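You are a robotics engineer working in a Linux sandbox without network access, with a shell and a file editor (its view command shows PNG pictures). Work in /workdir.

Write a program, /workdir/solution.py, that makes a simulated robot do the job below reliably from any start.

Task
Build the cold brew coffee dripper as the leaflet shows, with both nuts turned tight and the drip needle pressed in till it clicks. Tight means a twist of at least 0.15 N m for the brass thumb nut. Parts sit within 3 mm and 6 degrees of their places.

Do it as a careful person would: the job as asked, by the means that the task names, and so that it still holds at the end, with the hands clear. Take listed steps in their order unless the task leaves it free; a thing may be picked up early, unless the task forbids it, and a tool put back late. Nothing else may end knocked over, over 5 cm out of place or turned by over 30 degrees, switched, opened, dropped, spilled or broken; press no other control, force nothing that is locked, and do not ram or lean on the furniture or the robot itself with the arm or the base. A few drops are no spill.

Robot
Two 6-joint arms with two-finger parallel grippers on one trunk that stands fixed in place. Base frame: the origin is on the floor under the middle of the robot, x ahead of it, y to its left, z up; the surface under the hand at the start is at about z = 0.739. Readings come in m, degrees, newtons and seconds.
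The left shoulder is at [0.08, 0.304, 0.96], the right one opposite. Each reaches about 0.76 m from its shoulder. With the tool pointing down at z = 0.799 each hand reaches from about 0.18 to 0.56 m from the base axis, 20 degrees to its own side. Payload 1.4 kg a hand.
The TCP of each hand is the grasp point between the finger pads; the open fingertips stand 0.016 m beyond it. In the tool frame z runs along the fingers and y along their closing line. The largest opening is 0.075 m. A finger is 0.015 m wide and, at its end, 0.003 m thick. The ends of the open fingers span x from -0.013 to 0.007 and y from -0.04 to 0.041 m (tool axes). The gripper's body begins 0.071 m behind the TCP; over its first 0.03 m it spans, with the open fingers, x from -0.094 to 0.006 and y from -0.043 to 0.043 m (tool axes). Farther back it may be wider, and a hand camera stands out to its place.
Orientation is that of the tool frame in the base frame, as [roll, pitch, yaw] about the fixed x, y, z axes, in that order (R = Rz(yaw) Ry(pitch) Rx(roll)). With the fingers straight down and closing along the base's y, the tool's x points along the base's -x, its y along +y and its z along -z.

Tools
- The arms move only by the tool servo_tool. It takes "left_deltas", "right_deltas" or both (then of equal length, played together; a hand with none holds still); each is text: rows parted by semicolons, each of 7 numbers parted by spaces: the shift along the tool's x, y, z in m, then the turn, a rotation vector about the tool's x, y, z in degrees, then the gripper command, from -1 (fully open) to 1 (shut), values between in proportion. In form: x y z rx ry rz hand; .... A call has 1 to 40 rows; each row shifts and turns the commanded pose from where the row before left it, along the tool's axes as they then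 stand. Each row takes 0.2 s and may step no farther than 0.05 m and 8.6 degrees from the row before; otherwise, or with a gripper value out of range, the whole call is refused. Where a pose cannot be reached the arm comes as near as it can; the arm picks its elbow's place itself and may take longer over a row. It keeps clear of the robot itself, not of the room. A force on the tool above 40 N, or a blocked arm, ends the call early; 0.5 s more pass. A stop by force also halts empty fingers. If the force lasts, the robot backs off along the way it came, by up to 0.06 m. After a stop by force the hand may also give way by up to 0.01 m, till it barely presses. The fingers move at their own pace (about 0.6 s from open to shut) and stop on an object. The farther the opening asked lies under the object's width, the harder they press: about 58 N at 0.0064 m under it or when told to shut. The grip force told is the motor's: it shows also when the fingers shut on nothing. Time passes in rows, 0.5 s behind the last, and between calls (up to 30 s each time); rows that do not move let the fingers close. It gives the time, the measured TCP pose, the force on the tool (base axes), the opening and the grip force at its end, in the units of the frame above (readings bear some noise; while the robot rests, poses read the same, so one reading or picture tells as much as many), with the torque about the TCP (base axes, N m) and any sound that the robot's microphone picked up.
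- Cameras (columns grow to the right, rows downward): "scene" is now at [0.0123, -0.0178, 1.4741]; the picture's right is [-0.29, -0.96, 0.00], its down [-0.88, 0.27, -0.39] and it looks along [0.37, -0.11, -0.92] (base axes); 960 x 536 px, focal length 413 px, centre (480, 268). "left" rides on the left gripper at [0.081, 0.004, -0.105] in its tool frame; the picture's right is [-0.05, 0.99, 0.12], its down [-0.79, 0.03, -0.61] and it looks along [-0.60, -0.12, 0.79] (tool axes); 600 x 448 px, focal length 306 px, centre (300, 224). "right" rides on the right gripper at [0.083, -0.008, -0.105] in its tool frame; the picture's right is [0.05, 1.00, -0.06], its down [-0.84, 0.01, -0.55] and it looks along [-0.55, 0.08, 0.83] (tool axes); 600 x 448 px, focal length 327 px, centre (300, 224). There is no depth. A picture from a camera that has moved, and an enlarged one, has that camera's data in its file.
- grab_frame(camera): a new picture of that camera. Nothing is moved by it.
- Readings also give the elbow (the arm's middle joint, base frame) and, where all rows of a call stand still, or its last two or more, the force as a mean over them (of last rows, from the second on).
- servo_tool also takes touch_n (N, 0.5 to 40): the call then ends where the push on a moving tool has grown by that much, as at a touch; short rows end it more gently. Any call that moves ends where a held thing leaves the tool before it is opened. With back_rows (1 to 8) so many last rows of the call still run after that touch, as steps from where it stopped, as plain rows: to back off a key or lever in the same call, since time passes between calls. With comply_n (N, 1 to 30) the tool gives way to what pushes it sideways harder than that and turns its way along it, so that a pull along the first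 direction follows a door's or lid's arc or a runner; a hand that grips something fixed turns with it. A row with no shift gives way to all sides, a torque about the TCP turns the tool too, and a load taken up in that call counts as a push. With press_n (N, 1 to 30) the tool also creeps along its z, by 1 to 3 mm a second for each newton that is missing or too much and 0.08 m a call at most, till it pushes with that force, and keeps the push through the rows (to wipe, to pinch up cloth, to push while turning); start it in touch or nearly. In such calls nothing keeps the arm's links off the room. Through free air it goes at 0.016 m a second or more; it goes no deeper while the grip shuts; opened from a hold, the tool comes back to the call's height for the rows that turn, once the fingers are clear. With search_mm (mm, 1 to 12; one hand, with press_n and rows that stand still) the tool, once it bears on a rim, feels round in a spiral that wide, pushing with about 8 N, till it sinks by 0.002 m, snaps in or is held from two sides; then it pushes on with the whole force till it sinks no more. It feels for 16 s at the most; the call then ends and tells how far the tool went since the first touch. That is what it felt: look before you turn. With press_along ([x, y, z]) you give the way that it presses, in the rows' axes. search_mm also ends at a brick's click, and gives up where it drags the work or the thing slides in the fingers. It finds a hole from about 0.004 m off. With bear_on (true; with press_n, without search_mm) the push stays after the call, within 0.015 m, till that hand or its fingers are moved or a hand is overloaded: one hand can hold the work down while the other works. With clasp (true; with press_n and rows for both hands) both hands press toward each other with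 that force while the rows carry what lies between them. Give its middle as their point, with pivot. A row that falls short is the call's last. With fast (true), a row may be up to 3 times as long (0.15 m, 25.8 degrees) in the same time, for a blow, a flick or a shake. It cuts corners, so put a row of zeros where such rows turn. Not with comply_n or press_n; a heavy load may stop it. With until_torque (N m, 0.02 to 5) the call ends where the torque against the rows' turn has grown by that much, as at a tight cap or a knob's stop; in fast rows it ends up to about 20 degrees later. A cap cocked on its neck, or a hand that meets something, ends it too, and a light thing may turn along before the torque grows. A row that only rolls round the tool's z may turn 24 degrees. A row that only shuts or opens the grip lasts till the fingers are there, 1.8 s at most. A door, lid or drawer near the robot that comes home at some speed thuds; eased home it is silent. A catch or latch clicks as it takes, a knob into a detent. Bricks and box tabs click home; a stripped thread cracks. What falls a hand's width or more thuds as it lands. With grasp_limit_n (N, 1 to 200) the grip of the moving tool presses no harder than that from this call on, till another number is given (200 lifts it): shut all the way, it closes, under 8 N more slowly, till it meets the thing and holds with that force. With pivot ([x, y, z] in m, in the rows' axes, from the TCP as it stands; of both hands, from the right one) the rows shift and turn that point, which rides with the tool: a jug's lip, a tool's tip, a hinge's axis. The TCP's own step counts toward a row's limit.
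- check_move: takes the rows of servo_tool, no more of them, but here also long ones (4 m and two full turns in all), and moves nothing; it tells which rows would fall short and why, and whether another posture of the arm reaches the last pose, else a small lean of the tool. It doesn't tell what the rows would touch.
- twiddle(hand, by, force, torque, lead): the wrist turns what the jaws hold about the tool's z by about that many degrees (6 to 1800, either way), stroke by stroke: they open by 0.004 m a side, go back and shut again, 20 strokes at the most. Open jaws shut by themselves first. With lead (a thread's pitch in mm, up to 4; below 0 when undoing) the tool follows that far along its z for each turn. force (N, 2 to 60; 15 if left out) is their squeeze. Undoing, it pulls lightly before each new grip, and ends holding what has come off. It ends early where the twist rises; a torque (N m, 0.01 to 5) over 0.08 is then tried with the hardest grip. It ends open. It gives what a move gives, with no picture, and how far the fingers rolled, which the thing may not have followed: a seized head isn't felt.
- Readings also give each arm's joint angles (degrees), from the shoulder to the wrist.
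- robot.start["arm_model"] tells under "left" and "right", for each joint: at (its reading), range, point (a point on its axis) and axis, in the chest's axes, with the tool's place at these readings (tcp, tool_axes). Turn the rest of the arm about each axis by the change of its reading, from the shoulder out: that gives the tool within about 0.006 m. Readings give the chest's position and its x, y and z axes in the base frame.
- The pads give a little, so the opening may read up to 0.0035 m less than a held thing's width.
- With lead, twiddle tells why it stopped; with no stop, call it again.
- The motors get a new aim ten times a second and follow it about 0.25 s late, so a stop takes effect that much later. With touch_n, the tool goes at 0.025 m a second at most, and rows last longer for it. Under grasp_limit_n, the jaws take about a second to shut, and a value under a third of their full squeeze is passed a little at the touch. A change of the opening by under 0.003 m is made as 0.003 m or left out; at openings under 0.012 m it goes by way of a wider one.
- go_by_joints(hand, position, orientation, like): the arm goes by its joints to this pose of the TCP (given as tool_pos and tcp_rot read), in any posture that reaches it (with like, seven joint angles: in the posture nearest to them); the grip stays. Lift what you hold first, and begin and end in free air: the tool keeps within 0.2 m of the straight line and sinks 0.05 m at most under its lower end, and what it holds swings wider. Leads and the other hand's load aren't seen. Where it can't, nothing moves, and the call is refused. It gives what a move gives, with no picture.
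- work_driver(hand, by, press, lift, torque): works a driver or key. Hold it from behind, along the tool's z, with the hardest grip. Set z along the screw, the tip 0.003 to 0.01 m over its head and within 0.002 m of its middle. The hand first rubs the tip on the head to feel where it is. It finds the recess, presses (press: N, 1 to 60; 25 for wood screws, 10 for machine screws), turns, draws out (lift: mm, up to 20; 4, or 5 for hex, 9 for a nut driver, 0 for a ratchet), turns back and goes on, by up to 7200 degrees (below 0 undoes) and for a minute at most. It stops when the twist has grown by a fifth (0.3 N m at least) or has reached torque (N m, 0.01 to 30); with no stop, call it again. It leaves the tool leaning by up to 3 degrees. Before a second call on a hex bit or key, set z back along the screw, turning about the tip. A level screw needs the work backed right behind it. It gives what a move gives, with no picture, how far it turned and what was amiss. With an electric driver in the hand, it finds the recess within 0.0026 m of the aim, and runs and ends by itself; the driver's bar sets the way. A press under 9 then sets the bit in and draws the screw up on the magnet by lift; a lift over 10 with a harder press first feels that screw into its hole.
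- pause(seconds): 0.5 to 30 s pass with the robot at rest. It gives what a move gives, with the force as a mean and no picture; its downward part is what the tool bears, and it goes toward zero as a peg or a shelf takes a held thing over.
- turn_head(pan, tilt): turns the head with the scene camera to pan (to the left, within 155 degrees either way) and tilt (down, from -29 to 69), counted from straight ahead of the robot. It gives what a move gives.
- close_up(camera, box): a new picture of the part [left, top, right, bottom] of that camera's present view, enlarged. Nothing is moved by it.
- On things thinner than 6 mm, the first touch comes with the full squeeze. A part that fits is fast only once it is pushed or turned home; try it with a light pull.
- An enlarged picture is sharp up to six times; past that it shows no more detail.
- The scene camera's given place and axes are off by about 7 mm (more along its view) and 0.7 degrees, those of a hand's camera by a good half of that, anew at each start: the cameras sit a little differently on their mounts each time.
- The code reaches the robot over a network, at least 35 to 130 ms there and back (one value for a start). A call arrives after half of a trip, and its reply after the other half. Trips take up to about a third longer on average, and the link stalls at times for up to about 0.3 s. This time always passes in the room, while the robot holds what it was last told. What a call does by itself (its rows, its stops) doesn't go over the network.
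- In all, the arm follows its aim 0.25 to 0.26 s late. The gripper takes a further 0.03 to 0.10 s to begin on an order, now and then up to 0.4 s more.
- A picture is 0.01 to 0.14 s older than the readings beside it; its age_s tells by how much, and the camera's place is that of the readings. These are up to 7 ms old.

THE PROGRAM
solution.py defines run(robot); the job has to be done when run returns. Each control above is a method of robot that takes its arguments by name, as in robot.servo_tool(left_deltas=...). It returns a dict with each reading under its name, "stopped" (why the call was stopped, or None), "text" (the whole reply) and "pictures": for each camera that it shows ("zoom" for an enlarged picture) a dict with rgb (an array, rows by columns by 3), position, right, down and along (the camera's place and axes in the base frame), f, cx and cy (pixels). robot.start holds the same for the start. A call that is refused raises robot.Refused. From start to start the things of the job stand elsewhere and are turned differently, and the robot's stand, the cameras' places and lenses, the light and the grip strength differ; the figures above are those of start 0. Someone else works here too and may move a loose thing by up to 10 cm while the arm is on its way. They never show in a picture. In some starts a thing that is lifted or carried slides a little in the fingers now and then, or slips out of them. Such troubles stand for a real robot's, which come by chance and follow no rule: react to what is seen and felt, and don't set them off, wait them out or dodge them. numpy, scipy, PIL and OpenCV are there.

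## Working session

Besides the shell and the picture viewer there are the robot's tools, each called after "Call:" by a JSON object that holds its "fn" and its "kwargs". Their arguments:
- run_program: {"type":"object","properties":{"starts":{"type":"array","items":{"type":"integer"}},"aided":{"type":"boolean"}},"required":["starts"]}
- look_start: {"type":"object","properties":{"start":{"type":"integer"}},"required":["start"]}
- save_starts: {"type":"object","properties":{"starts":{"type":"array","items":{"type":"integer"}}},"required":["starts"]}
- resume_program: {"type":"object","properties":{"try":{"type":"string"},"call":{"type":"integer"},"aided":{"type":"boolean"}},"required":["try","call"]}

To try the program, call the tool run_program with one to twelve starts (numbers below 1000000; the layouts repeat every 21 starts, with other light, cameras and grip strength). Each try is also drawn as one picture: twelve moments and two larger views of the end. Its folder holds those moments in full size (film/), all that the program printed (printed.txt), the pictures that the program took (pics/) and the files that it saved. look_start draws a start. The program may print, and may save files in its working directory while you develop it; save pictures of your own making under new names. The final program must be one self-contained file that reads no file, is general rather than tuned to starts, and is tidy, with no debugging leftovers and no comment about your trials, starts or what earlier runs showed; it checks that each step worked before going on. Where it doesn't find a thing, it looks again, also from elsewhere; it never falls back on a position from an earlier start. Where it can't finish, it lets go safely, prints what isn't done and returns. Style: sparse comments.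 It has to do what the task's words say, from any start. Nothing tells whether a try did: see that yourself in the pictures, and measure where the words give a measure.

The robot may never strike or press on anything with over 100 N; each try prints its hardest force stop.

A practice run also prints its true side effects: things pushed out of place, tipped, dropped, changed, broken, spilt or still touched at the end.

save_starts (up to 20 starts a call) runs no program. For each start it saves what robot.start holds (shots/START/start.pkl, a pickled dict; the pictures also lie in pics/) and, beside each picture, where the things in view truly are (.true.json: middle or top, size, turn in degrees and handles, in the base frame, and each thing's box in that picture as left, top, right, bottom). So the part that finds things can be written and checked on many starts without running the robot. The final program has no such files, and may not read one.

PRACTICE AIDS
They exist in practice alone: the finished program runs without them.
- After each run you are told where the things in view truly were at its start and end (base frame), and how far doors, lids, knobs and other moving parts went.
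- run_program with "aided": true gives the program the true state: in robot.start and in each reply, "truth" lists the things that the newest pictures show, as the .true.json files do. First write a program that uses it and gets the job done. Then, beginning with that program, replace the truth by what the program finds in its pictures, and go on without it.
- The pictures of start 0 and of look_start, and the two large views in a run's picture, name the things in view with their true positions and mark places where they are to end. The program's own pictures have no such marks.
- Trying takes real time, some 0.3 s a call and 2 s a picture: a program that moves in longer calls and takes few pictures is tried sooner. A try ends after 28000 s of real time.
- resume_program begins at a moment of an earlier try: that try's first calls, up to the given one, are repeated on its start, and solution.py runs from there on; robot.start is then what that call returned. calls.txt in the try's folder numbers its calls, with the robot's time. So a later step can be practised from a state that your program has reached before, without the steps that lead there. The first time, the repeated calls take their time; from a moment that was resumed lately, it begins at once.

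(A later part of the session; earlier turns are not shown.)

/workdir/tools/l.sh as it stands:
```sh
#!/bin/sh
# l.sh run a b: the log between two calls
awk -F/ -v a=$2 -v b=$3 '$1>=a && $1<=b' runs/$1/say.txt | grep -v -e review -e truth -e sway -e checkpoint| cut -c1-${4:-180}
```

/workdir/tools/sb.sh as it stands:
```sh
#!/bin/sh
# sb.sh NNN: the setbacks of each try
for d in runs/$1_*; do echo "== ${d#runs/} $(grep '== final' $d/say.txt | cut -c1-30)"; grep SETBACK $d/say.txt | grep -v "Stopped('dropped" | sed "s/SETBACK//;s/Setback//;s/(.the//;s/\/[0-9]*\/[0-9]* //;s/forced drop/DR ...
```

Call:
{"fn": "run_program", "kwargs": {"starts": [507,488,525,526,527,529,531,532,533,534,535,536], "aided": true}}

```text
start 507: the program ran to its end; ended at 1125 s after 668 calls; force stops 0; side effects: none; picture: runs/055_start507/film.png
truly, at the start (base frame, m): dripper base middle [0.414, 0.225, 0.752], turned -99.0 degrees; long post middle [0.571, 0.521, 0.818], turned 96.0 degrees; short post middle [0.574, 0.478, 0.8], turned 180.0 degrees; long post middle [0.568, 0.564, 0.818], turned -167.0 degrees; short post middle [0.578, 0.435, 0.8], turned 84.0 degrees; dripper shelf middle [0.437, 0.076, 0.76], turned 154.0 degrees; dripper shelf middle [0.433, -0.058, 0.76], turned 0.0 degrees; cork cup middle [0.261, 0.57, 0.755], turned 171.0 degrees; coffee beaker middle [0.393, 0.367, 0.78], turned 24.0 degrees; beaker funnel middle [0.643, -0.036, 0.751], turned 33.0 degrees; amber grounds glass middle [0.452, 0.402, 0.769], turned 154.0 degrees; steel filter middle [0.582, 0.275, 0.763], turned -39.0 degrees; shower dish middle [0.339, 0.52, 0.748], turned 106.0 degrees; blue water flask middle [0.592, 0.18, 0.776], turned 140.0 degrees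; flask lid middle [0.566, -0.245, 0.747], turned -30.0 degrees; brass thumb nut middle [0.28, -0.034, 0.748], turned -11.0 degrees
truly, at the end (base frame, m): dripper base middle [0.414, 0.225, 0.752], turned -99.0 degrees; long post middle [0.404, 0.159, 0.825], turned 80.0 degrees; short post middle [0.424, 0.292, 0.927], turned 167.0 degrees; long post middle [0.424, 0.292, 0.825], turned 169.0 degrees; short post middle [0.404, 0.159, 0.927], turned 77.0 degrees; dripper shelf middle [0.414, 0.225, 0.88], turned 81.0 degrees; dripper shelf middle [0.414, 0.225, 0.955], turned 81.0 degrees; cork cup middle [0.414, 0.226, 0.766], turned 106.0 degrees; coffee beaker middle [0.414, 0.227, 0.795], turned 0.0 degrees; beaker funnel middle [0.414, 0.226, 0.838], turned 77.0 degrees; amber grounds glass middle [0.414, 0.225, 0.888], turned 126.0 degrees; steel filter middle [0.414, 0.225, 0.886], turned -20.0 degrees; shower dish middle [0.414, 0.225, 0.921], turned 56.0 degrees; blue water flask middle [0.414, 0.226, 0.975], turned 173.0 degrees; flask lid middle [0.413, 0.226, 1.013], turned 55.0 degrees; brass thumb nut middle [0.404, 0.159, 0.968], turned -31.0 degrees
The dripper is built.

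start 488: the program ran to its end; ended at 1152 s after 668 calls; force stops 0; side effects: none; picture: runs/055_start488/film.png
truly, at the start (base frame, m): dripper base middle [0.447, -0.061, 0.755], turned -99.0 degrees; long post middle [0.633, 0.191, 0.821], turned 95.0 degrees; short post middle [0.642, 0.149, 0.803], turned 112.0 degrees; long post middle [0.624, 0.233, 0.821], turned -165.0 degrees; short post middle [0.652, 0.107, 0.803], turned 14.0 degrees; dripper shelf middle [0.567, -0.21, 0.763], turned 162.0 degrees; dripper shelf middle [0.562, -0.324, 0.763], turned -175.0 degrees; cork cup middle [0.254, -0.321, 0.758], turned 163.0 degrees; coffee beaker middle [0.527, 0.156, 0.783], turned 31.0 degrees; beaker funnel middle [0.579, 0.013, 0.754], turned 150.0 degrees; amber grounds glass middle [0.613, -0.052, 0.773], turned 19.0 degrees; steel filter middle [0.381, 0.279, 0.767], turned -72.0 degrees; shower dish middle [0.395, 0.357, 0.752], turned 37.0 degrees; blue water flask middle [0.512, 0.285, 0.779], turned -147.0 degrees; flask lid middle [0.305, 0.119, 0.751], turned 91.0 degrees; brass thumb nut middle [0.402, -0.457, 0.751], turned -91.0 degrees
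truly, at the end (base frame, m): dripper base middle [0.447, -0.061, 0.755], turned -99.0 degrees; long post middle [0.458, 0.005, 0.828], turned 78.0 degrees; short post middle [0.436, -0.128, 0.931], turned 166.0 degrees; long post middle [0.436, -0.128, 0.828], turned 169.0 degrees; short post middle [0.459, 0.005, 0.931], turned -14.0 degrees; dripper shelf middle [0.447, -0.061, 0.959], turned -99.0 degrees; dripper shelf middle [0.447, -0.061, 0.884], turned -99.0 degrees; cork cup middle [0.447, -0.061, 0.769], turned 156.0 degrees; coffee beaker middle [0.448, -0.061, 0.798], turned 5.0 degrees; beaker funnel middle [0.448, -0.062, 0.841], turned 135.0 degrees; amber grounds glass middle [0.447, -0.061, 0.892], turned 16.0 degrees; steel filter middle [0.447, -0.062, 0.889], turned -113.0 degrees; shower dish middle [0.447, -0.062, 0.924], turned -15.0 degrees; blue water flask middle [0.448, -0.062, 0.979], turned 171.0 degrees; flask lid middle [0.447, -0.062, 1.017], turned 63.0 degrees; brass thumb nut middle [0.436, -0.128, 0.971], turned -101.0 degrees
The dripper is built.

start 525: the program ran to its end; ended at 1099 s after 646 calls; force stops 0; side effects: none; picture: runs/055_start525/film.png
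truly, at the start (base frame, m): dripper base middle [0.34, -0.094, 0.751], turned 158.0 degrees; long post middle [0.594, 0.16, 0.817], turned 37.0 degrees; short post middle [0.621, 0.126, 0.799], turned -153.0 degrees; long post middle [0.568, 0.194, 0.817], turned 132.0 degrees; short post middle [0.647, 0.091, 0.799], turned -153.0 degrees; dripper shelf middle [0.404, -0.267, 0.759], turned 22.0 degrees; dripper shelf middle [0.417, -0.369, 0.759], turned 7.0 degrees; cork cup middle [0.363, 0.232, 0.754], turned 92.0 degrees; coffee beaker middle [0.513, -0.195, 0.778], turned -154.0 degrees; beaker funnel middle [0.596, -0.047, 0.749], turned 152.0 degrees; amber grounds glass middle [0.333, 0.144, 0.768], turned -126.0 degrees; steel filter middle [0.245, -0.319, 0.762], turned -57.0 degrees; shower dish middle [0.278, -0.606, 0.747], turned -30.0 degrees; blue water flask middle [0.511, -0.013, 0.775], turned -23.0 degrees; flask lid middle [0.289, 0.312, 0.746], turned 169.0 degrees; brass thumb nut middle [0.389, -0.533, 0.746], turned 91.0 degrees
truly, at the end (base frame, m): dripper base middle [0.34, -0.094, 0.751], turned 158.0 degrees; long post middle [0.278, -0.068, 0.823], turned 65.0 degrees; short post middle [0.402, -0.119, 0.926], turned -116.0 degrees; short post middle [0.278, -0.068, 0.926], turned -117.0 degrees; dripper shelf middle [0.34, -0.094, 0.954], turned -22.0 degrees; dripper shelf middle [0.34, -0.094, 0.879], turned -22.0 degrees; cork cup middle [0.341, -0.094, 0.765], turned 64.0 degrees; coffee beaker middle [0.342, -0.094, 0.793], turned -132.0 degrees; shower dish middle [0.34, -0.094, 0.919], turned 59.0 degrees; blue water flask middle [0.34, -0.094, 0.974], turned -43.0 degrees; flask lid middle [0.34, -0.094, 1.012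], turned 136.0 degrees; brass thumb nut middle [0.402, -0.119, 0.966], turned -52.0 degrees; brass thumb nut middle [0.278, -0.068, 0.966], turned 61.0 degrees; drip needle middle [0.34, -0.094, 0.989], turned 170.0 degrees; shelf rest middle [0.422, -0.338, 0.746], turned 3.0 degrees
The dripper is built.

start 526: the program ran to its end; ended at 1183 s after 698 calls; force stops 0; side effects: none; picture: runs/055_start526/film.png
truly, at the start (base frame, m): dripper base middle [0.463, 0.078, 0.753], turned 164.0 degrees; long post middle [0.596, 0.345, 0.829], turned -78.0 degrees; short post middle [0.612, 0.298, 0.808], turned 109.0 degrees; long post middle [0.581, 0.392, 0.829], turned 108.0 degrees; short post middle [0.628, 0.251, 0.808], turned 115.0 degrees; dripper shelf middle [0.505, -0.082, 0.76], turned -150.0 degrees; dripper shelf middle [0.519, -0.203, 0.76], turned 10.0 degrees; cork cup middle [0.269, 0.161, 0.756], turned -71.0 degrees; coffee beaker middle [0.305, 0.465, 0.785], turned -115.0 degrees; beaker funnel middle [0.712, 0.317, 0.751], turned 13.0 degrees; amber grounds glass middle [0.495, -0.337, 0.773], turned -175.0 degrees; steel filter middle [0.454, 0.473, 0.766], turned 118.0 degrees; shower dish middle [0.468, 0.352, 0.748], turned 116.0 degrees; blue water flask middle [0.687, 0.524, 0.78], turned 147.0 degrees; flask lid middle [0.367, -0.221, 0.747], turned 78.0 degrees; brass thumb nut middle [0.668, -0.08, 0.747], turned -7.0 degrees
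truly, at the end (base frame, m): dripper base middle [0.463, 0.078, 0.753], turned 164.0 degrees; long post middle [0.388, 0.1, 0.836], turned -109.0 degrees; short post middle [0.537, 0.056, 0.954], turned 70.0 degrees; long post middle [0.537, 0.056, 0.836], turned 72.0 degrees; short post middle [0.388, 0.1, 0.954], turned 70.0 degrees; dripper shelf middle [0.463, 0.078, 0.987], turned 164.0 degrees; dripper shelf middle [0.463, 0.078, 0.9], turned -16.0 degrees; cork cup middle [0.463, 0.078, 0.769], turned -37.0 degrees; coffee beaker middle [0.463, 0.079, 0.802], turned -177.0 degrees; beaker funnel middle [0.463, 0.078, 0.851], turned -33.0 degrees; amber grounds glass middle [0.463, 0.079, 0.91], turned -126.0 degrees; steel filter middle [0.462, 0.079, 0.907], turned 67.0 degrees; shower dish middle [0.462, 0.079, 0.947], turned 79.0 degrees; blue water flask middle [0.463, 0.077, 1.01], turned 95.0 degrees; flask lid middle [0.464, 0.077, 1.053], turned 108.0 degrees; brass thumb nut middle [0.388, 0.1, 1.001], turned -47.0 degrees
The dripper is built.

start 527: the program ran to its end; ended at 1061 s after 606 calls; force stops 0; side effects: none; picture: runs/055_start527/film.png
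truly, at the start (base frame, m): dripper base middle [0.36, 0.052, 0.757], turned -87.0 degrees; long post middle [0.605, 0.218, 0.829], turned 86.0 degrees; short post middle [0.608, 0.171, 0.809], turned -4.0 degrees; long post middle [0.601, 0.265, 0.829], turned -90.0 degrees; short post middle [0.612, 0.124, 0.809], turned 6.0 degrees; dripper shelf middle [0.358, -0.154, 0.766], turned -166.0 degrees; dripper shelf middle [0.379, -0.271, 0.766], turned -161.0 degrees; cork cup middle [0.558, -0.26, 0.76], turned -155.0 degrees; coffee beaker middle [0.438, 0.294, 0.787], turned 84.0 degrees; beaker funnel middle [0.558, -0.421, 0.755], turned -98.0 degrees; amber grounds glass middle [0.333, 0.206, 0.776], turned -107.0 degrees; steel filter middle [0.551, 0.413, 0.769], turned -80.0 degrees; shower dish middle [0.537, 0.046, 0.753], turned 113.0 degrees; blue water flask middle [0.516, -0.147, 0.783], turned -97.0 degrees; flask lid middle [0.327, 0.409, 0.752], turned -162.0 degrees; drip needle middle [0.6, 0.312, 0.8], turned 180.0 degrees
truly, at the end (base frame, m): dripper base middle [0.36, 0.052, 0.757], turned -87.0 degrees; long post middle [0.357, 0.125, 0.836], turned 90.0 degrees; short post middle [0.363, -0.022, 0.948], turned -92.0 degrees; long post middle [0.363, -0.022, 0.836], turned -179.0 degrees; short post middle [0.357, 0.125, 0.948], turned -2.0 degrees; dripper shelf middle [0.36, 0.052, 0.897], turned -88.0 degrees; dripper shelf middle [0.36, 0.052, 0.978], turned -87.0 degrees; cork cup middle [0.36, 0.052, 0.772], turned -111.0 degrees; coffee beaker middle [0.36, 0.052, 0.803], turned 42.0 degrees; beaker funnel middle [0.36, 0.051, 0.85], turned -35.0 degrees; amber grounds glass middle [0.359, 0.052, 0.905], turned 157.0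 degrees; steel filter middle [0.36, 0.053, 0.903], turned -132.0 degrees; shower dish middle [0.359, 0.052, 0.941], turned 112.0 degrees; blue water flask middle [0.36, 0.051, 1.0], turned -66.0 degrees; flask lid middle [0.359, 0.051, 1.042], turned 107.0 degrees; brass thumb nut middle [0.363, -0.022, 0.992], turned -150.0 degrees
The dripper is built.

start 529: the program ran to its end; ended at 1043 s after 612 calls; force stops 0; side effects: none; picture: runs/055_start529/film.png
truly, at the start (base frame, m): dripper base middle [0.427, -0.089, 0.761], turned -152.0 degrees; long post middle [0.607, 0.18, 0.828], turned -3.0 degrees; short post middle [0.609, 0.137, 0.81], turned 92.0 degrees; long post middle [0.605, 0.224, 0.828], turned 92.0 degrees; short post middle [0.611, 0.093, 0.81], turned 103.0 degrees; dripper shelf middle [0.577, -0.223, 0.769], turned 176.0 degrees; dripper shelf middle [0.602, -0.329, 0.769], turned -17.0 degrees; cork cup middle [0.413, 0.379, 0.764], turned 114.0 degrees; coffee beaker middle [0.597, 0.378, 0.789], turned -179.0 degrees; beaker funnel middle [0.399, 0.055, 0.76], turned 62.0 degrees; amber grounds glass middle [0.252, 0.335, 0.779], turned -116.0 degrees; steel filter middle [0.406, 0.141, 0.773], turned -161.0 degrees; shower dish middle [0.341, -0.506, 0.757], turned 48.0 degrees; blue water flask middle [0.505, -0.42, 0.785], turned 75.0 degrees; flask lid middle [0.294, 0.026, 0.756], turned 46.0 degrees; brass thumb nut middle [0.575, -0.423, 0.756], turned 60.0 degrees
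truly, at the end (base frame, m): dripper base middle [0.427, -0.089, 0.761], turned -152.0 degrees; long post middle [0.488, -0.057, 0.835], turned -64.0 degrees; short post middle [0.366, -0.122, 0.94], turned 24.0 degrees; long post middle [0.366, -0.122, 0.835], turned 27.0 degrees; short post middle [0.488, -0.057, 0.94], turned 24.0 degrees; dripper shelf middle [0.427, -0.089, 0.969], turned -152.0 degrees; dripper shelf middle [0.427, -0.089, 0.892], turned 28.0 degrees; cork cup middle [0.427, -0.09, 0.775], turned 54.0 degrees; coffee beaker middle [0.428, -0.091, 0.804], turned 126.0 degrees; beaker funnel middle [0.427, -0.091, 0.848], turned 65.0 degrees; amber grounds glass middle [0.427, -0.09, 0.9], turned 111.0 degrees; steel filter middle [0.427, -0.09, 0.898], turned 176.0 degrees; shower dish middle [0.427, -0.09, 0.933], turned 106.0 degrees; blue water flask middle [0.427, -0.089, 0.989], turned 119.0 degrees; flask lid middle [0.428, -0.09, 1.028], turned 7.0 degrees; brass thumb nut middle [0.488, -0.057, 0.981], turned 62.0 degrees
The dripper is built.

start 531: the program ran to its end; ended at 1306 s after 707 calls; force stops 0; side effects: none; picture: runs/055_start531/film.png
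truly, at the start (base frame, m): dripper base middle [0.502, 0.082, 0.761], turned 18.0 degrees; long post middle [0.589, 0.378, 0.836], turned -2.0 degrees; short post middle [0.586, 0.329, 0.815], turned -105.0 degrees; long post middle [0.593, 0.426, 0.836], turned 177.0 degrees; short post middle [0.582, 0.281, 0.815], turned 5.0 degrees; dripper shelf middle [0.447, -0.09, 0.763], turned -16.0 degrees; dripper shelf middle [0.435, -0.182, 0.768], turned -25.0 degrees; cork cup middle [0.271, 0.3, 0.764], turned -158.0 degrees; coffee beaker middle [0.41, 0.282, 0.792], turned 23.0 degrees; beaker funnel middle [0.196, -0.018, 0.76], turned 12.0 degrees; amber grounds glass middle [0.71, 0.478, 0.781], turned -52.0 degrees; steel filter middle [0.571, -0.125, 0.774], turned -152.0 degrees; shower dish middle [0.273, 0.444, 0.757], turned -29.0 degrees; blue water flask middle [0.365, 0.389, 0.788], turned 168.0 degrees; flask lid middle [0.316, 0.154, 0.756], turned 84.0 degrees; brass thumb nut middle [0.293, -0.044, 0.756], turned -75.0 degrees
truly, at the end (base frame, m): dripper base middle [0.502, 0.082, 0.761], turned 18.0 degrees; long post middle [0.429, 0.058, 0.843], turned -74.0 degrees; short post middle [0.574, 0.105, 0.958], turned -166.0 degrees; short post middle [0.429, 0.058, 0.958], turned -76.0 degrees; dripper shelf middle [0.502, 0.082, 0.99], turned 18.0 degrees; dripper shelf middle [0.502, 0.082, 0.906], turned 18.0 degrees; cork cup middle [0.501, 0.082, 0.777], turned -125.0 degrees; coffee beaker middle [0.502, 0.083, 0.809], turned 0.0 degrees; beaker funnel middle [0.501, 0.082, 0.858], turned 97.0 degrees; amber grounds glass middle [0.502, 0.082, 0.915], turned -94.0 degrees; steel filter middle [0.501, 0.082, 0.912], turned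 -131.0 degrees; shower dish middle [0.501, 0.083, 0.951], turned -44.0 degrees; blue water flask middle [0.501, 0.082, 1.013], turned 125.0 degrees; flask lid middle [0.501, 0.082, 1.055], turned 103.0 degrees; brass thumb nut middle [0.429, 0.058, 1.004], turned -47.0 degrees; drip needle middle [0.501, 0.082, 1.029], turned 132.0 degrees
The dripper is built.

start 532: the program ran to its end; ended at 1265 s after 734 calls; force stops 0; side effects: none; picture: runs/055_start532/film.png
truly, at the start (base frame, m): dripper base middle [0.503, 0.043, 0.753], turned 120.0 degrees; long post middle [0.596, 0.278, 0.821], turned -27.0 degrees; short post middle [0.595, 0.225, 0.802], turned -19.0 degrees; long post middle [0.611, 0.32, 0.821], turned -27.0 degrees; short post middle [0.568, 0.195, 0.802], turned 71.0 degrees; dripper shelf middle [0.521, -0.164, 0.761], turned -170.0 degrees; dripper shelf middle [0.507, -0.266, 0.761], turned 43.0 degrees; cork cup middle [0.427, 0.297, 0.756], turned 7.0 degrees; coffee beaker middle [0.371, 0.473, 0.782], turned -4.0 degrees; beaker funnel middle [0.407, 0.217, 0.752], turned 175.0 degrees; amber grounds glass middle [0.33, 0.128, 0.771], turned 165.0 degrees; steel filter middle [0.642, -0.108, 0.765], turned 42.0 degrees; shower dish middle [0.483, -0.384, 0.75], turned -148.0 degrees; blue water flask middle [0.255, 0.34, 0.778], turned 82.0 degrees; flask lid middle [0.604, 0.46, 0.749], turned -125.0 degrees; brass thumb nut middle [0.343, -0.007, 0.749], turned 37.0 degrees
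truly, at the end (base frame, m): dripper base middle [0.503, 0.043, 0.753], turned 120.0 degrees; long post middle [0.468, 0.103, 0.828], turned -62.0 degrees; short post middle [0.468, 0.103, 0.933], turned -64.0 degrees; long post middle [0.538, -0.016, 0.828], turned -61.0 degrees; short post middle [0.538, -0.016, 0.933], turned 26.0 degrees; dripper shelf middle [0.503, 0.044, 0.961], turned 120.0 degrees; dripper shelf middle [0.503, 0.043, 0.885], turned 120.0 degrees; cork cup middle [0.503, 0.043, 0.768], turned -39.0 degrees; coffee beaker middle [0.503, 0.043, 0.797], turned -64.0 degrees; beaker funnel middle [0.502, 0.043, 0.841], turned 158.0 degrees; amber grounds glass middle [0.502, 0.044, 0.893], turned 165.0 degrees; steel filter middle [0.502, 0.044, 0.89], turned 59.0 degrees; shower dish middle [0.503, 0.044, 0.926], turned -103.0 degrees; blue water flask middle [0.502, 0.043, 0.982], turned 46.0 degrees; flask lid middle [0.502, 0.043, 1.021], turned -172.0 degrees; brass thumb nut middle [0.538, -0.016, 0.974], turned -148.0 degrees
The dripper is built.

start 533: the program ran to its end; ended at 1044 s after 638 calls; force stops 0; side effects: none; picture: runs/055_start533/film.png
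truly, at the start (base frame, m): dripper base middle [0.345, 0.289, 0.757], turned 2.0 degrees; long post middle [0.565, 0.423, 0.833], turned -98.0 degrees; short post middle [0.566, 0.373, 0.812], turned -79.0 degrees; long post middle [0.565, 0.472, 0.833], turned -8.0 degrees; short post middle [0.566, 0.324, 0.812], turned -100.0 degrees; dripper shelf middle [0.332, 0.026, 0.758], turned 5.0 degrees; dripper shelf middle [0.334, -0.084, 0.764], turned -5.0 degrees; cork cup middle [0.566, 0.238, 0.761], turned 109.0 degrees; coffee beaker middle [0.529, 0.168, 0.789], turned -148.0 degrees; beaker funnel middle [0.495, 0.586, 0.756], turned -107.0 degrees; amber grounds glass middle [0.448, 0.46, 0.777], turned 2.0 degrees; steel filter middle [0.301, 0.396, 0.77], turned -53.0 degrees; shower dish middle [0.64, 0.589, 0.753], turned -153.0 degrees; blue water flask middle [0.6, -0.222, 0.785], turned 40.0 degrees; flask lid middle [0.588, 0.053, 0.752], turned 135.0 degrees; brass thumb nut middle [0.512, -0.064, 0.752], turned -74.0 degrees
truly, at the end (base frame, m): dripper base middle [0.345, 0.289, 0.757], turned 2.0 degrees; long post middle [0.268, 0.286, 0.84], turned -179.0 degrees; short post middle [0.268, 0.286, 0.958], turned -92.0 degrees; long post middle [0.422, 0.292, 0.84], turned 0.0 degrees; short post middle [0.422, 0.292, 0.958], turned -92.0 degrees; dripper shelf middle [0.345, 0.289, 0.99], turned -178.0 degrees; dripper shelf middle [0.345, 0.289, 0.904], turned 2.0 degrees; cork cup middle [0.344, 0.288, 0.773], turned 23.0 degrees; coffee beaker middle [0.344, 0.288, 0.806], turned -135.0 degrees; beaker funnel middle [0.344, 0.288, 0.855], turned -128.0 degrees; amber grounds glass middle [0.345, 0.288, 0.913], turned -23.0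 degrees; steel filter middle [0.345, 0.288, 0.91], turned -53.0 degrees; shower dish middle [0.345, 0.289, 0.95], turned 177.0 degrees; blue water flask middle [0.344, 0.288, 1.013], turned 96.0 degrees; flask lid middle [0.345, 0.288, 1.056], turned 159.0 degrees; brass thumb nut middle [0.268, 0.286, 1.004], turned 135.0 degrees
The dripper is built.

start 534: the program ran to its end; ended at 1164 s after 672 calls; force stops 0; side effects: none; picture: runs/055_start534/film.png
truly, at the start (base frame, m): dripper base middle [0.489, 0.151, 0.761], turned 175.0 degrees; long post middle [0.564, 0.423, 0.836], turned 88.0 degrees; short post middle [0.563, 0.375, 0.815], turned -81.0 degrees; long post middle [0.566, 0.472, 0.836], turned -94.0 degrees; short post middle [0.562, 0.326, 0.815], turned -81.0 degrees; dripper shelf middle [0.477, -0.018, 0.768], turned 6.0 degrees; dripper shelf middle [0.48, -0.117, 0.764], turned -2.0 degrees; cork cup middle [0.222, 0.352, 0.764], turned 135.0 degrees; coffee beaker middle [0.39, 0.458, 0.792], turned 79.0 degrees; beaker funnel middle [0.43, 0.355, 0.759], turned -41.0 degrees; amber grounds glass middle [0.627, -0.283, 0.781], turned -32.0 degrees; steel filter middle [0.449, 0.67, 0.774], turned 156.0 degrees; shower dish middle [0.321, -0.025, 0.757], turned -112.0 degrees; blue water flask middle [0.309, 0.298, 0.788], turned -23.0 degrees; flask lid middle [0.267, 0.523, 0.756], turned -157.0 degrees; brass thumb nut middle [0.617, -0.14, 0.756], turned -92.0 degrees
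truly, at the end (base frame, m): dripper base middle [0.489, 0.151, 0.761], turned 175.0 degrees; long post middle [0.565, 0.144, 0.843], turned 84.0 degrees; short post middle [0.413, 0.157, 0.959], turned -99.0 degrees; long post middle [0.413, 0.157, 0.843], turned -98.0 degrees; short post middle [0.565, 0.145, 0.959], turned -99.0 degrees; dripper shelf middle [0.489, 0.151, 0.906], turned -5.0 degrees; dripper shelf middle [0.489, 0.151, 0.991], turned -5.0 degrees; cork cup middle [0.489, 0.15, 0.777], turned 143.0 degrees; coffee beaker middle [0.491, 0.15, 0.809], turned -172.0 degrees; beaker funnel middle [0.49, 0.15, 0.858], turned -70.0 degrees; amber grounds glass middle [0.49, 0.151, 0.915], turned 13.0 degrees; steel filter middle [0.49, 0.151, 0.912], turned 92.0 degrees; shower dish middle [0.489, 0.151, 0.952], turned -81.0 degrees; blue water flask middle [0.489, 0.151, 1.013], turned 4.0 degrees; flask lid middle [0.49, 0.152, 1.056], turned 167.0 degrees; brass thumb nut middle [0.413, 0.157, 1.005], turned -85.0 degrees
The dripper is built.

start 535: the program ran to its end; ended at 1348 s after 810 calls; force stops 0; side effects: none; picture: runs/055_start535/film.png
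truly, at the start (base frame, m): dripper base middle [0.499, 0.187, 0.762], turned -100.0 degrees; long post middle [0.521, 0.414, 0.828], turned 0.0 degrees; short post middle [0.524, 0.371, 0.809], turned -75.0 degrees; long post middle [0.518, 0.456, 0.828], turned -94.0 degrees; short post middle [0.527, 0.328, 0.809], turned -89.0 degrees; dripper shelf middle [0.474, 0.042, 0.771], turned -155.0 degrees; dripper shelf middle [0.495, -0.088, 0.771], turned -12.0 degrees; cork cup middle [0.426, 0.514, 0.765], turned 32.0 degrees; coffee beaker middle [0.309, 0.403, 0.789], turned -149.0 degrees; beaker funnel middle [0.632, 0.194, 0.761], turned 25.0 degrees; amber grounds glass middle [0.332, 0.174, 0.779], turned 13.0 degrees; steel filter middle [0.744, -0.163, 0.773], turned -123.0 degrees; shower dish middle [0.55, 0.64, 0.758], turned -176.0 degrees; blue water flask middle [0.634, 0.295, 0.786], turned -126.0 degrees; flask lid middle [0.671, 0.0, 0.757], turned 40.0 degrees; brass thumb nut middle [0.659, -0.102, 0.757], turned -60.0 degrees
truly, at the end (base frame, m): dripper base middle [0.499, 0.187, 0.762], turned -100.0 degrees; long post middle [0.511, 0.253, 0.834], turned -13.0 degrees; short post middle [0.487, 0.121, 0.936], turned -14.0 degrees; long post middle [0.487, 0.121, 0.834], turned 168.0 degrees; short post middle [0.511, 0.253, 0.936], turned -105.0 degrees; dripper shelf middle [0.499, 0.187, 0.89], turned 80.0 degrees; dripper shelf middle [0.499, 0.187, 0.964], turned -100.0 degrees; cork cup middle [0.499, 0.187, 0.776], turned -58.0 degrees; coffee beaker middle [0.499, 0.187, 0.804], turned 174.0 degrees; beaker funnel middle [0.499, 0.186, 0.847], turned -25.0 degrees; amber grounds glass middle [0.499, 0.187, 0.898],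 turned 18.0 degrees; steel filter middle [0.499, 0.187, 0.895], turned -60.0 degrees; shower dish middle [0.498, 0.187, 0.93], turned 119.0 degrees; blue water flask middle [0.498, 0.187, 0.984], turned -125.0 degrees; flask lid middle [0.498, 0.186, 1.022], turned 98.0 degrees; brass thumb nut middle [0.511, 0.253, 0.976], turned 154.0 degrees
The dripper is built.

start 536: the program ran to its end; ended at 1175 s after 673 calls; force stops 0; side effects: none; picture: runs/055_start536/film.png
truly, at the start (base frame, m): dripper base middle [0.347, -0.034, 0.748], turned -42.0 degrees; long post middle [0.558, 0.13, 0.82], turned 107.0 degrees; short post middle [0.572, 0.084, 0.8], turned -84.0 degrees; long post middle [0.545, 0.175, 0.82], turned -66.0 degrees; short post middle [0.585, 0.039, 0.8], turned 12.0 degrees; dripper shelf middle [0.444, -0.22, 0.757], turned 20.0 degrees; dripper shelf middle [0.435, -0.345, 0.757], turned 16.0 degrees; cork cup middle [0.372, 0.188, 0.751], turned 174.0 degrees; coffee beaker middle [0.3, 0.194, 0.778], turned -69.0 degrees; beaker funnel middle [0.371, 0.351, 0.746], turned -131.0 degrees; amber grounds glass middle [0.565, -0.153, 0.767], turned -80.0 degrees; steel filter middle [0.73, -0.386, 0.76], turned -129.0 degrees; shower dish middle [0.576, 0.368, 0.744], turned -93.0 degrees; blue water flask middle [0.52, -0.011, 0.774], turned -118.0 degrees; flask lid middle [0.587, -0.441, 0.743], turned -104.0 degrees; brass thumb nut middle [0.578, -0.234, 0.743], turned -79.0 degrees
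truly, at the end (base frame, m): dripper base middle [0.347, -0.034, 0.748], turned -43.0 degrees; long post middle [0.293, 0.016, 0.828], turned 45.0 degrees; short post middle [0.401, -0.084, 0.94], turned -136.0 degrees; long post middle [0.402, -0.084, 0.828], turned -44.0 degrees; short post middle [0.293, 0.016, 0.94], turned -47.0 degrees; dripper shelf middle [0.347, -0.034, 0.971], turned -43.0 degrees; dripper shelf middle [0.347, -0.034, 0.889], turned -43.0 degrees; cork cup middle [0.347, -0.033, 0.763], turned 144.0 degrees; coffee beaker middle [0.347, -0.033, 0.795], turned -95.0 degrees; beaker funnel middle [0.346, -0.033, 0.842], turned 171.0 degrees; amber grounds glass middle [0.348, -0.035, 0.897], turned -54.0 degrees; steel filter middle [0.348, -0.035, 0.895], turned -142.0 degrees; shower dish middle [0.348, -0.035, 0.933], turned -157.0 degrees; blue water flask middle [0.347, -0.034, 0.993], turned -133.0 degrees; flask lid middle [0.347, -0.035, 1.034], turned -47.0 degrees; brass thumb nut middle [0.293, 0.016, 0.984], turned -88.0 degrees
The dripper is built.
```

```bash
cd /workdir && ls -d runs/054* runs/055* ; ls runs/054* | head -30; tools/sb.sh 055; for d in runs/055_*; do echo $d; grep -A3 '== final' $d/say.txt | cut -c1-420; done
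```

```text
runs/055_start488
runs/055_start507
runs/055_start525
runs/055_start526
runs/055_start527
runs/055_start529
runs/055_start531
runs/055_start532
runs/055_start533
runs/055_start534
runs/055_start535
runs/055_start536
== 055_start488 667/1152/2098 == final 17 real
170 shelf shifted|370 shelf shifted|
== 055_start507 667/1125/1968 == final 17 real
145 long shifted|
== 055_start525 645/1099/1843 == final 17 real

== 055_start526 697/1182/2070 == final 17 real
192 long shifted|
== 055_start527 605/1061/1874 == final 17 real
334 Stoppedstopped in row 6 right hand: the |
== 055_start529 611/1043/1819 == final 17 real
90 Stoppedstopped in row 8 right hand: the h|
== 055_start531 706/1305/2379 == final 17 real
211 amber isnt to be seen|
== 055_start532 733/1265/2296 == final 17 real
420 nut isnt between the fingers|500 nut isnt between the fingers|
== 055_start533 637/1044/1796 == final 17 real
214 filter gone|
== 055_start534 671/1164/2055 == final 17 real
64 Stoppedstopped in row 6 left hand: the he|598 needle has been moved|
== 055_start535 809/1348/2309 == final 17 real
460 nut gone|581 Stoppedstopped in row 1 right hand: the |
== 055_start536 672/1174/2109 == final 17 real
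256 fingers missed the dish|305 dish shifted|
runs/055_start488
667/1152/2098 == final 17 real 2098 cpu 105 {'servo_tool': 1778, 'turn_head': 1, 'pause': 6, 'grab_frame': 7, 'close_up': 161, 'go_by_joints': 15}
668/1152/2099    truth s 0.935 [0.447, -0.061, 0.755] -99 nut [73. -0.] [235.3 252.4] t0; lid [1. 0.] [284.5 300.5] t0; flask [1. 1.] [213.9 290.9] t0; dish [1. 0.] [185.  203.2] t0; filter [1. 0.] [131.6 181.8] t0; glass [0. 0.] [127.3 190.4] t0; funnel [1. 1.] [ 93.  116.6] t0; beaker [-0.  1.] [ 16.  101.6] t0; cup [0. 0.] [11.8 43.9] t0; shelf [0. 0.] [145.5 155.1] t0 y0; shelf [0. 0.] [225.7 235.3] t0 y0; post [
runs/055_start507
667/1125/1968 == final 17 real 1968 cpu 104 {'servo_tool': 1653, 'turn_head': 1, 'pause': 3, 'grab_frame': 5, 'close_up': 168, 'go_by_joints': 14}
668/1125/1969    truth s 0.935 [0.414, 0.225, 0.752] -99 nut [71.  0.] [235.3 251.3] t0; lid [-1. -1.] [284.5 300.5] t0; flask [-1. -0.] [212.8 290.9] t0; dish [0. 0.] [184.  202.1] t0; filter [0. 0.] [131.6 180.7] t0; glass [0. 0.] [127.3 190.4] t0; funnel [-1. -0.] [ 93.  116.6] t0; beaker [-2. -0.] [ 16.  101.6] t0; cup [-1. -0.] [11.8 43.9] t0; shelf [0. 0.] [225.7 235.3] t0 y0; shelf [0. 0.] [145.5 155.1] t0 y0;
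runs/055_start525
645/1099/1843 == final 17 real 1843 cpu 102 {'servo_tool': 1527, 'turn_head': 1, 'pause': 2, 'grab_frame': 9, 'close_up': 166, 'go_by_joints': 11}
646/1099/1844    truth s 0.935 [0.34, -0.094, 0.751] 158 nut [-71.  -0.] [234.2 250.3] t0; lid [0. 0.] [283.4 299.5] t0; flask [0. 0.] [212.8 289.8] t0; dish [0. 0.] [184.  202.1] t0; filter [0. 0.] [130.5 180.7] t0; glass [0. 0.] [126.2 189.3] t0; funnel [-2.  0.] [ 93.  115.5] t0; beaker [-2. -1.] [ 16.  100.5] t0; cup [-1. -0.] [11.8 43.9] t0; shelf [0. 0.] [144.4 155.1] t0 y0; shelf [0. 0.] [224.6 234.2] t0 y0; p
runs/055_start526
697/1182/2070 == final 17 real 2070 cpu 106 {'servo_tool': 1741, 'turn_head': 1, 'pause': 3, 'grab_frame': 9, 'close_up': 167, 'go_by_joints': 12}
698/1182/2070    truth s 1.080 [0.463, 0.078, 0.753] 164 nut [72. -0.] [234.3 250. ] t0; lid [-1.  1.] [283.3 299.1] t0; flask [-0.  1.] [212.  288.9] t0; dish [ 1. -1.] [183.3 200.9] t0; filter [ 1. -1.] [130.6 180.6] t0; glass [ 0. -1.] [126.9 189.8] t0; funnel [0. 0.] [ 92.6 115.7] t0; beaker [ 0. -1.] [ 15.7 100. ] t0; cup [0. 0.] [12.  43.5] t0; shelf [0. 0.] [144.4 154.6] t0 y0; shelf [0. 0.] [224.1 234.3] t0 y
runs/055_start527
605/1061/1874 == final 17 real 1874 cpu 88 {'servo_tool': 1600, 'turn_head': 1, 'pause': 2, 'grab_frame': 9, 'close_up': 136, 'go_by_joints': 12}
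606/1061/1875    truth s 1.020 [0.36, 0.052, 0.757] -87 nut [73. -1.] [235.3 251. ] t0; lid [ 1. -1.] [284.3 300. ] t0; flask [ 1. -0.] [212.7 290.2] t0; dish [-0. -1.] [183.3 202. ] t0; filter [-1.  0.] [130.4 180.4] t0; glass [-0. -1.] [126.5 190.2] t0; funnel [ 1. -0.] [ 92.2 115.7] t0; beaker [0. 0.] [ 15.7 101. ] t0; cup [0. 0.] [11.8 44.1] t0; shelf [0. 0.] [224.5 235.3] t0 y0; shelf [0. 0.] [145.1 154.9] t0 y-
runs/055_start529
611/1043/1819 == final 17 real 1819 cpu 96 {'servo_tool': 1533, 'turn_head': 1, 'pause': 3, 'grab_frame': 8, 'close_up': 139, 'go_by_joints': 13}
612/1043/1820    truth s 0.955 [0.427, -0.089, 0.761] -152 nut [-72.   0.] [234.6 251.3] t0; lid [-0.  1.] [283.8 299.5] t0; flask [0. 0.] [212.6 290.1] t0; dish [0. 1.] [184.3 202.1] t0; filter [0. 1.] [130.9 181.2] t0; glass [0. 1.] [126.7 189.5] t0; funnel [1. 2.] [ 92.1 115.2] t0; beaker [0. 2.] [ 15.7 100.5] t0; cup [0. 1.] [11.5 44. ] t0; shelf [0. 0.] [144.5 155. ] t0 y0; shelf [0. 0.] [225.1 234.6] t0 y0; pos
runs/055_start531
706/1305/2379 == final 17 real 2379 cpu 131 {'servo_tool': 2029, 'turn_head': 1, 'pause': 4, 'grab_frame': 17, 'close_up': 154, 'go_by_joints': 11}
707/1305/2380    truth s 1.055 [0.502, 0.082, 0.761] 18 nut [-73.  -0.] [235.1 251.2] t0; lid [-1.  0.] [284.4 300.5] t0; flask [-1.  0.] [213.3 290. ] t0; dish [-1.  1.] [184.8 202.8] t0; filter [-1.  0.] [131.8 181. ] t0; glass [0. 0.] [127.  190.5] t0; funnel [-1.  0.] [ 92.9 116.6] t0; beaker [0. 1.] [ 16.1 101.4] t0; cup [-1.  0.] [12.3 44.5] t0; shelf [0. 0.] [145.  155.5] t0 y0; shelf [0. 0.] [225.6 235.1] t0 
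runs/055_start532
733/1265/2296 == final 17 real 2296 cpu 102 {'servo_tool': 1975, 'turn_head': 1, 'pause': 5, 'grab_frame': 8, 'close_up': 164, 'go_by_joints': 24}
734/1265/2297    truth s 0.960 [0.503, 0.043, 0.753] 120 nut [-71.  -1.] [234.4 251. ] t0; lid [1. 1.] [283.3 299. ] t0; flask [1. 1.] [212.5 289.6] t0; dish [ 1. -1.] [183.3 201. ] t0; filter [1. 0.] [130.2 180.2] t0; glass [1. 0.] [127.1 189.6] t0; funnel [1. 1.] [ 92.7 115.6] t0; beaker [0. 0.] [ 15.6 101. ] t0; cup [0. 0.] [11.5 43.8] t0; shelf [0. 0.] [144.8 154.2] t0 y0; shelf [ 1. -1.] [224.  234.4] t0 y0; pos
runs/055_start533
637/1044/1796 == final 17 real 1796 cpu 101 {'servo_tool': 1491, 'turn_head': 1, 'pause': 3, 'grab_frame': 14, 'close_up': 149, 'go_by_joints': 11}
638/1044/1797    truth s 1.070 [0.345, 0.289, 0.757] 2 nut [-72.  -0.] [235.5 251.4] t0; lid [-0. -1.] [284.1 300.9] t0; flask [-1. -1.] [213.1 290.7] t0; dish [0. 0.] [184.1 202.8] t0; filter [-0. -1.] [131.8 181.3] t0; glass [-0. -1.] [127.1 190.7] t0; funnel [-1. -1.] [ 93.5 115.9] t0; beaker [-1. -1.] [ 15.9 100.9] t0; cup [-1. -1.] [12.1 43.9] t0; shelf [0. 0.] [145.8 155.1] t0 y0; shelf [0. 0.] [225.2 235.5] t0
runs/055_start534
671/1164/2055 == final 17 real 2055 cpu 108 {'servo_tool': 1726, 'turn_head': 1, 'pause': 4, 'grab_frame': 12, 'close_up': 157, 'go_by_joints': 14}
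672/1164/2056    truth s 1.060 [0.489, 0.151, 0.761] 175 nut [72.  1.] [234.9 250.9] t0; lid [-1. -1.] [284. 300.] t0; flask [0. 0.] [213.2 289.6] t0; dish [0. 0.] [184.  201.9] t0; filter [-1. -0.] [131.1 181.1] t0; glass [-1. -0.] [127.4 189.6] t0; funnel [-1.  1.] [ 93.4 116. ] t0; beaker [-2.  1.] [ 16.  100.9] t0; cup [-0.  1.] [12.3 44.3] t0; shelf [0. 0.] [224.5 234.9] t0 y0; shelf [0. 0.] [145.3 154.7] t0 y0;
runs/055_start535
809/1348/2309 == final 17 real 2309 cpu 141 {'servo_tool': 1898, 'turn_head': 1, 'pause': 4, 'grab_frame': 11, 'close_up': 216, 'go_by_joints': 15}
810/1348/2310    truth s 0.930 [0.499, 0.187, 0.762] -100 nut [-72.   0.] [235.5 251.6] t0; lid [ 1. -1.] [283.9 300. ] t0; flask [ 0. -1.] [212.9 290.3] t0; dish [ 0. -1.] [183.9 202.2] t0; filter [0. 0.] [131.2 181.7] t0; glass [0. 0.] [126.9 190.3] t0; funnel [1. 0.] [ 92.5 116.1] t0; beaker [0. 0.] [ 16.1 101.1] t0; cup [0. 0.] [11.8 44.1] t0; shelf [0. 0.] [224.7 235.5] t0 y0; shelf [0. 0.] [145.2 154.8] t0 y0; 
runs/055_start536
672/1174/2109 == final 17 real 2109 cpu 106 {'servo_tool': 1787, 'turn_head': 1, 'pause': 6, 'grab_frame': 10, 'close_up': 156, 'go_by_joints': 14}
673/1174/2110    truth s 1.025 [0.347, -0.034, 0.748] -43 nut [-72.  -0.] [235.1 250.7] t0; lid [ 1. -1.] [283.9 300.5] t0; flask [0. 0.] [212.7 289.8] t0; dish [ 1. -0.] [184.4 202. ] t0; filter [ 1. -0.] [130.7 180.5] t0; glass [ 1. -0.] [126.8 190.2] t0; funnel [-1.  0.] [ 92.7 116.1] t0; beaker [-1.  1.] [ 15.6 100.5] t0; cup [-1.  1.] [11.7 43.9] t0; shelf [0. 0.] [145.4 155.1] t0 y0; shelf [0. 0.] [225.4 235.1]ls: cannot access 'runs/054*': No such file or directory
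ls: cannot access 'runs/054*': No such file or directory
```

```bash
cd /workdir && cat src/dev.py
```

```text
import sys, time, os, pickle, re, numpy as np, cv2
np.set_printoptions(precision=2,suppress=True,linewidth=220)
TIME={};LIMIT=3000;BEAT=time.time();OUT=None;REC=None;N=0;STOP=99;T0=time.time()
def note(*a):
    global OUT
    if OUT is None: OUT=open('say.txt','w')
    print('%d/%.0f/%.0f'%(REC.n,REC.t,time.time()-T0) if REC else '',*[('%.3g'%x if isinstance(x,float) else re.sub(r'\[ +','[',re.sub(' +',' ',str(x))) if isinstance(x,np.ndarray) else x) for x in a],file=OUT,flush=True)
class Done(BaseException): pass
def watchdog():
    import faulthandler
    while time.time()-BEAT<240 and time.time()-T0<LIMIT: time.sleep(2)
    faulthandler.dump_traceback(open('hang.txt','w'));os._exit(3)
class Rec:
    def __init__(s, robot):
        global REC
        s._r=robot; s.start=robot.start; s.Refused=robot.Refused; s.n=0; s.t=robot.start.get('time_s',0); s.f=open('log.pkl','wb'); s.last=robot.start;REC=s;s.truth={}
        s._put('start',{},robot.start)
        import threading;threading.Thread(target=watchdog,daemon=True).start()
    def _put(s,name,kw,r):
        global BEAT;BEAT=time.time()
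        d={k:v for k,v in r.items() if k!='pictures'};d['real']=time.time()-T0;d['took']=dict(TIME)
        d['pictures']={c:{k:v for k,v in p.items() if k!='rgb'} for c,p in r['pictures'].items()}
        pickle.dump((s.n,name,kw,d),s.f); s.f.flush()
        if r.get('truth'): s.truth=r['truth']
    def __getattr__(s,name):
        def call(**kw):
            t0=time.time();r=getattr(s._r,name)(**kw);TIME[name]=TIME.get(name,0)+time.time()-t0;s.n+=1; s._put(name,kw,r);s.t=r.get('time_s',s.t)
            if 'left_tool_pos' in r: s.last=r
            if r.get('stopped'): note('STOP',r['stopped'][:110])
            for l in r['text'].splitlines():
                if re.search('sound|heard|click|thud|crack',l): note('SOUND',l[:150])
            return r
        return call
def sighted(job,pictures,things,tried,fit):
    global N
    w=job.world;x=w.outcome(fit);t=things[0];N+=1
    arm=w.arms.get(pictures[0].camera)
    from a_geom import inv,apply
    rel=lambda x: t.pose(x)[:3,3]-(arm.pose(x)[:3,3] if arm else 0)
    note('    sight#%d'%N,','.join(t.kind for t in things),' '.join('%.2f'%r[0] for r in tried),' '.join('%.2f/%d'%fit.support(view=v) for v in range(len(pictures))),'z2 %.0f'%(fit.x@fit.x),'d',(rel(x)-rel(w.belief.x))*1000)
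    ims=[]
    for v,p in enumerate(pictures):
        im=p.rgb.copy()
        for tr in fit.traces:
            if tr.view==v:
                for u,s in zip(tr.uv,tr.support): cv2.circle(im,tuple((u*8).round().astype(int).tolist()),6,(0,255,0) if s>.4 else (255,0,0),-1,cv2.LINE_AA,3)
        ims.append(cv2.resize(im,None,fx=448/im.shape[0],fy=448/im.shape[0],interpolation=cv2.INTER_AREA))
    os.makedirs('ov',exist_ok=True);cv2.imwrite('ov_%03d.jpg'%N,np.hstack(ims)[...,::-1])
def checkpoint(job):
    r=job.robot;job.robot=None
    for v in job.views.values():
        for k in ('tones','hues','pyramid'): v.__dict__.pop(k,None)
    import gzip
    keep={k:v.rgb for k,v in job.views.items()};raw=job.raw;job.raw=None
    for v in job.views.values(): v.rgb=None
    pickle.dump(job,gzip.open('state_%d.pkl'%REC.n,'wb',1));job.robot=r;job.raw=raw
    for k,v in job.views.items(): v.rgb=keep[k]
    note('== checkpoint',len(job.built),'s %.4f table %.4f real %.0f'%(job.world.scale,job.world.table,time.time()-T0),'cpu %.0f'%time.process_time(),{k:round(v) for k,v in TIME.items()})
    truth(job)
    if len(job.built)>=STOP: raise Done
def truth(job):
    T=REC.truth if REC else [];b=[t for t in T if 'base' in t['name']]
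    if b:
        b=b[0];s=b['size'][0]/.2;a=np.radians(b['yaw']);R=np.array([[np.cos(a),np.sin(a)],[-np.sin(a),np.cos(a)]])
        note('   truth s %.3f'%s,b['centre'],b['yaw'],*['%s %s %s t%.0f%s;'%(t['name'].split()[-1],(d*1000/s).round(),((np.array(t['foot_top_z'])-b['foot_top_z'][0])*1000/s).round(1),t.get('tilt',0),' y%.0f'%((t['yaw']-b['yaw']+45)%90-45) if 'post' in t['name'] or 'shelf' in t['name'] else '') for t in T[::-1] if t is not b and np.all(np.abs(d:=R@(np.array(t['centre'])-b['centre'])[:2])<(.1,.06))])
def restore(f,robot=None):
    import gzip
    job=pickle.load(gzip.open(f,'rb'));job.robot=robot
    from c_shapes import SHAPES
    for t in job.world.things: t.shape=SHAPES[t.kind];t.__dict__.setdefault('fell_from',None);t.__dict__.setdefault('misses',[])
    for a in job.world.arms.values(): a.levers=a.levers_at(a.q)
    import j_choose;job.tower=j_choose.Tower(job.base)
    if REC: REC.n=int(f.split('_')[-1][:-4])
    return job
def final(job):
    note('== final',len(job.built),'real %.0f'%(time.time()-T0),'cpu %.0f'%time.process_time(),{k:round(v) for k,v in TIME.items()})
    if REC and not job.base.lost:
        import numpy as np
        p=job.close_up('scene',np.vstack([t.corners for t in [job.base]+job.built]));cv2.imwrite('final.jpg',p.rgb[...,::-1]);truth(job)

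def setback(job):
    if REC and job.setbacks>=7: final(job);raise Done
```

```bash
cd /workdir && tools/l.sh 055_start532 395 450 200
```

```text
395/551/713   down -1.5 [0.13 -0.49 0.24] [9.4 -7. 5. ]
399/554/720     sight#146 short,shelf,short,dish,shelf,base 0.78 0.64/354 0.81/892 z2 9 d [-0.89 -0.28 0.22]
399/554/720     sight#147 nut 0.80 0.85/62 0.91/36 z2 3 d [0.1 0.14 0.39]
399/554/720   seated True [0.28 -0.14 0.32] 0.169
399/554/721 screw right lean 43 sweep 84
403/567/732     sight#148 short,shelf,short,dish,shelf,base 0.80 0.78 0.76/1037 0.81/1131 z2 13 d [-0.87 0.31 1.46]
403/567/732     sight#149 nut 0.80 0.87/62 0.93/16 z2 1 d [-0.28 0.21 0.42]
403/567/732   seated True [0.35 -0.04 0.78] 0.154
404/570/734    settle [1.64 1.44 2.88] 0.383 [0. 0. 0. 0. 0. 0.]
405/572/736    settle [-1.17 0.78 -1.5 ] 0.515 [-0.09 -0.42 1.34 -0.63 0.14 -0.01]
406/574/737    settle [0.15 0.26 1.56] 0.782 [-0.07 -0.84 1.5 -1.32 0.17 -0.01]
407/578/751   stroke 6.78 [0.01 -0.05 0.13] 23.1 14.9 [2.74 -0.41 4.02]
409/584/767   stroke 6.55 [-0.01 0.03 0.07] 22.5 7.4 [2.81 -1.15 3.53]
411/591/785   stroke 6.31 [0.05 -0.02 0.09] 22.4 11.2 [1.55 -0.82 0.51]
413/596/793 STOP stopped in row 2 (right hand): the held thing left the tool; the commanded pose is now the measured one
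420/602/808     sight#150 short,shelf,short,dish,shelf,base 0.79 0.76 0.67/454 0.81/1134 z2 24 d [0.51 -0. -0.26]
420/602/808     sight#151 nut 0.77 0.77/62 0.87/62 z2 3 d [-0.27 -0.04 -0.07]
420/602/808   seated True [0.18 -0.15 0.06] 0.254
420/602/808 SETBACK Setback("the nut isn't between the fingers")
431/611/822 screw right lean 43 sweep 84
434/619/829     sight#152 short,shelf,short,dish,shelf,base 0.81 0.75/991 0.82/1145 z2 10 d [-0.09 0.06 0.08]
434/619/829     sight#153 nut 0.80 0.86/62 0.88/29 z2 1 d [-0.13 -0. 0.01]
434/619/829   seated True [0.11 -0.2 0.13] 0.32
435/622/831    settle [-1.67 -0.12 -1.6 ] 0.158 [0. 0. 0. 0. 0. 0.]
436/624/833    settle [0.6 0.95 1. ] 0.176 [-0.05 0.5 -1.19 0.54 0.03 0.09]
437/628/846   stroke 6.13 [0.11 -0.01 0.09] 23 14.8 [-0.1 0.89 -1.83]
439/635/861   stroke 5.89 [-0.04 0.07 0.1 ] 23.3 15.1 [4.04 -1.83 2.4 ]
441/642/877   stroke 5.66 [0.07 -0.05 0.08] 22.6 12.4 [5.92 2.1 4.55]
443/648/894   stroke 5.43 [0.06 0. 0.12] 22.5 9.6 [5.08 0.9 2.69]
445/654/909   stroke 5.19 [0.09 -0.01 0.09] 23 14.5 [1.46 0.51 -0.65]
447/662/927   stroke 4.96 [0.03 0.07 0.07] 23.3 15.1 [1. -0.74 -1.18]
449/668/943   stroke 4.73 [0.05 -0.05 0.08] 22.9 13.1 [6.65 1.57 4.51]
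```

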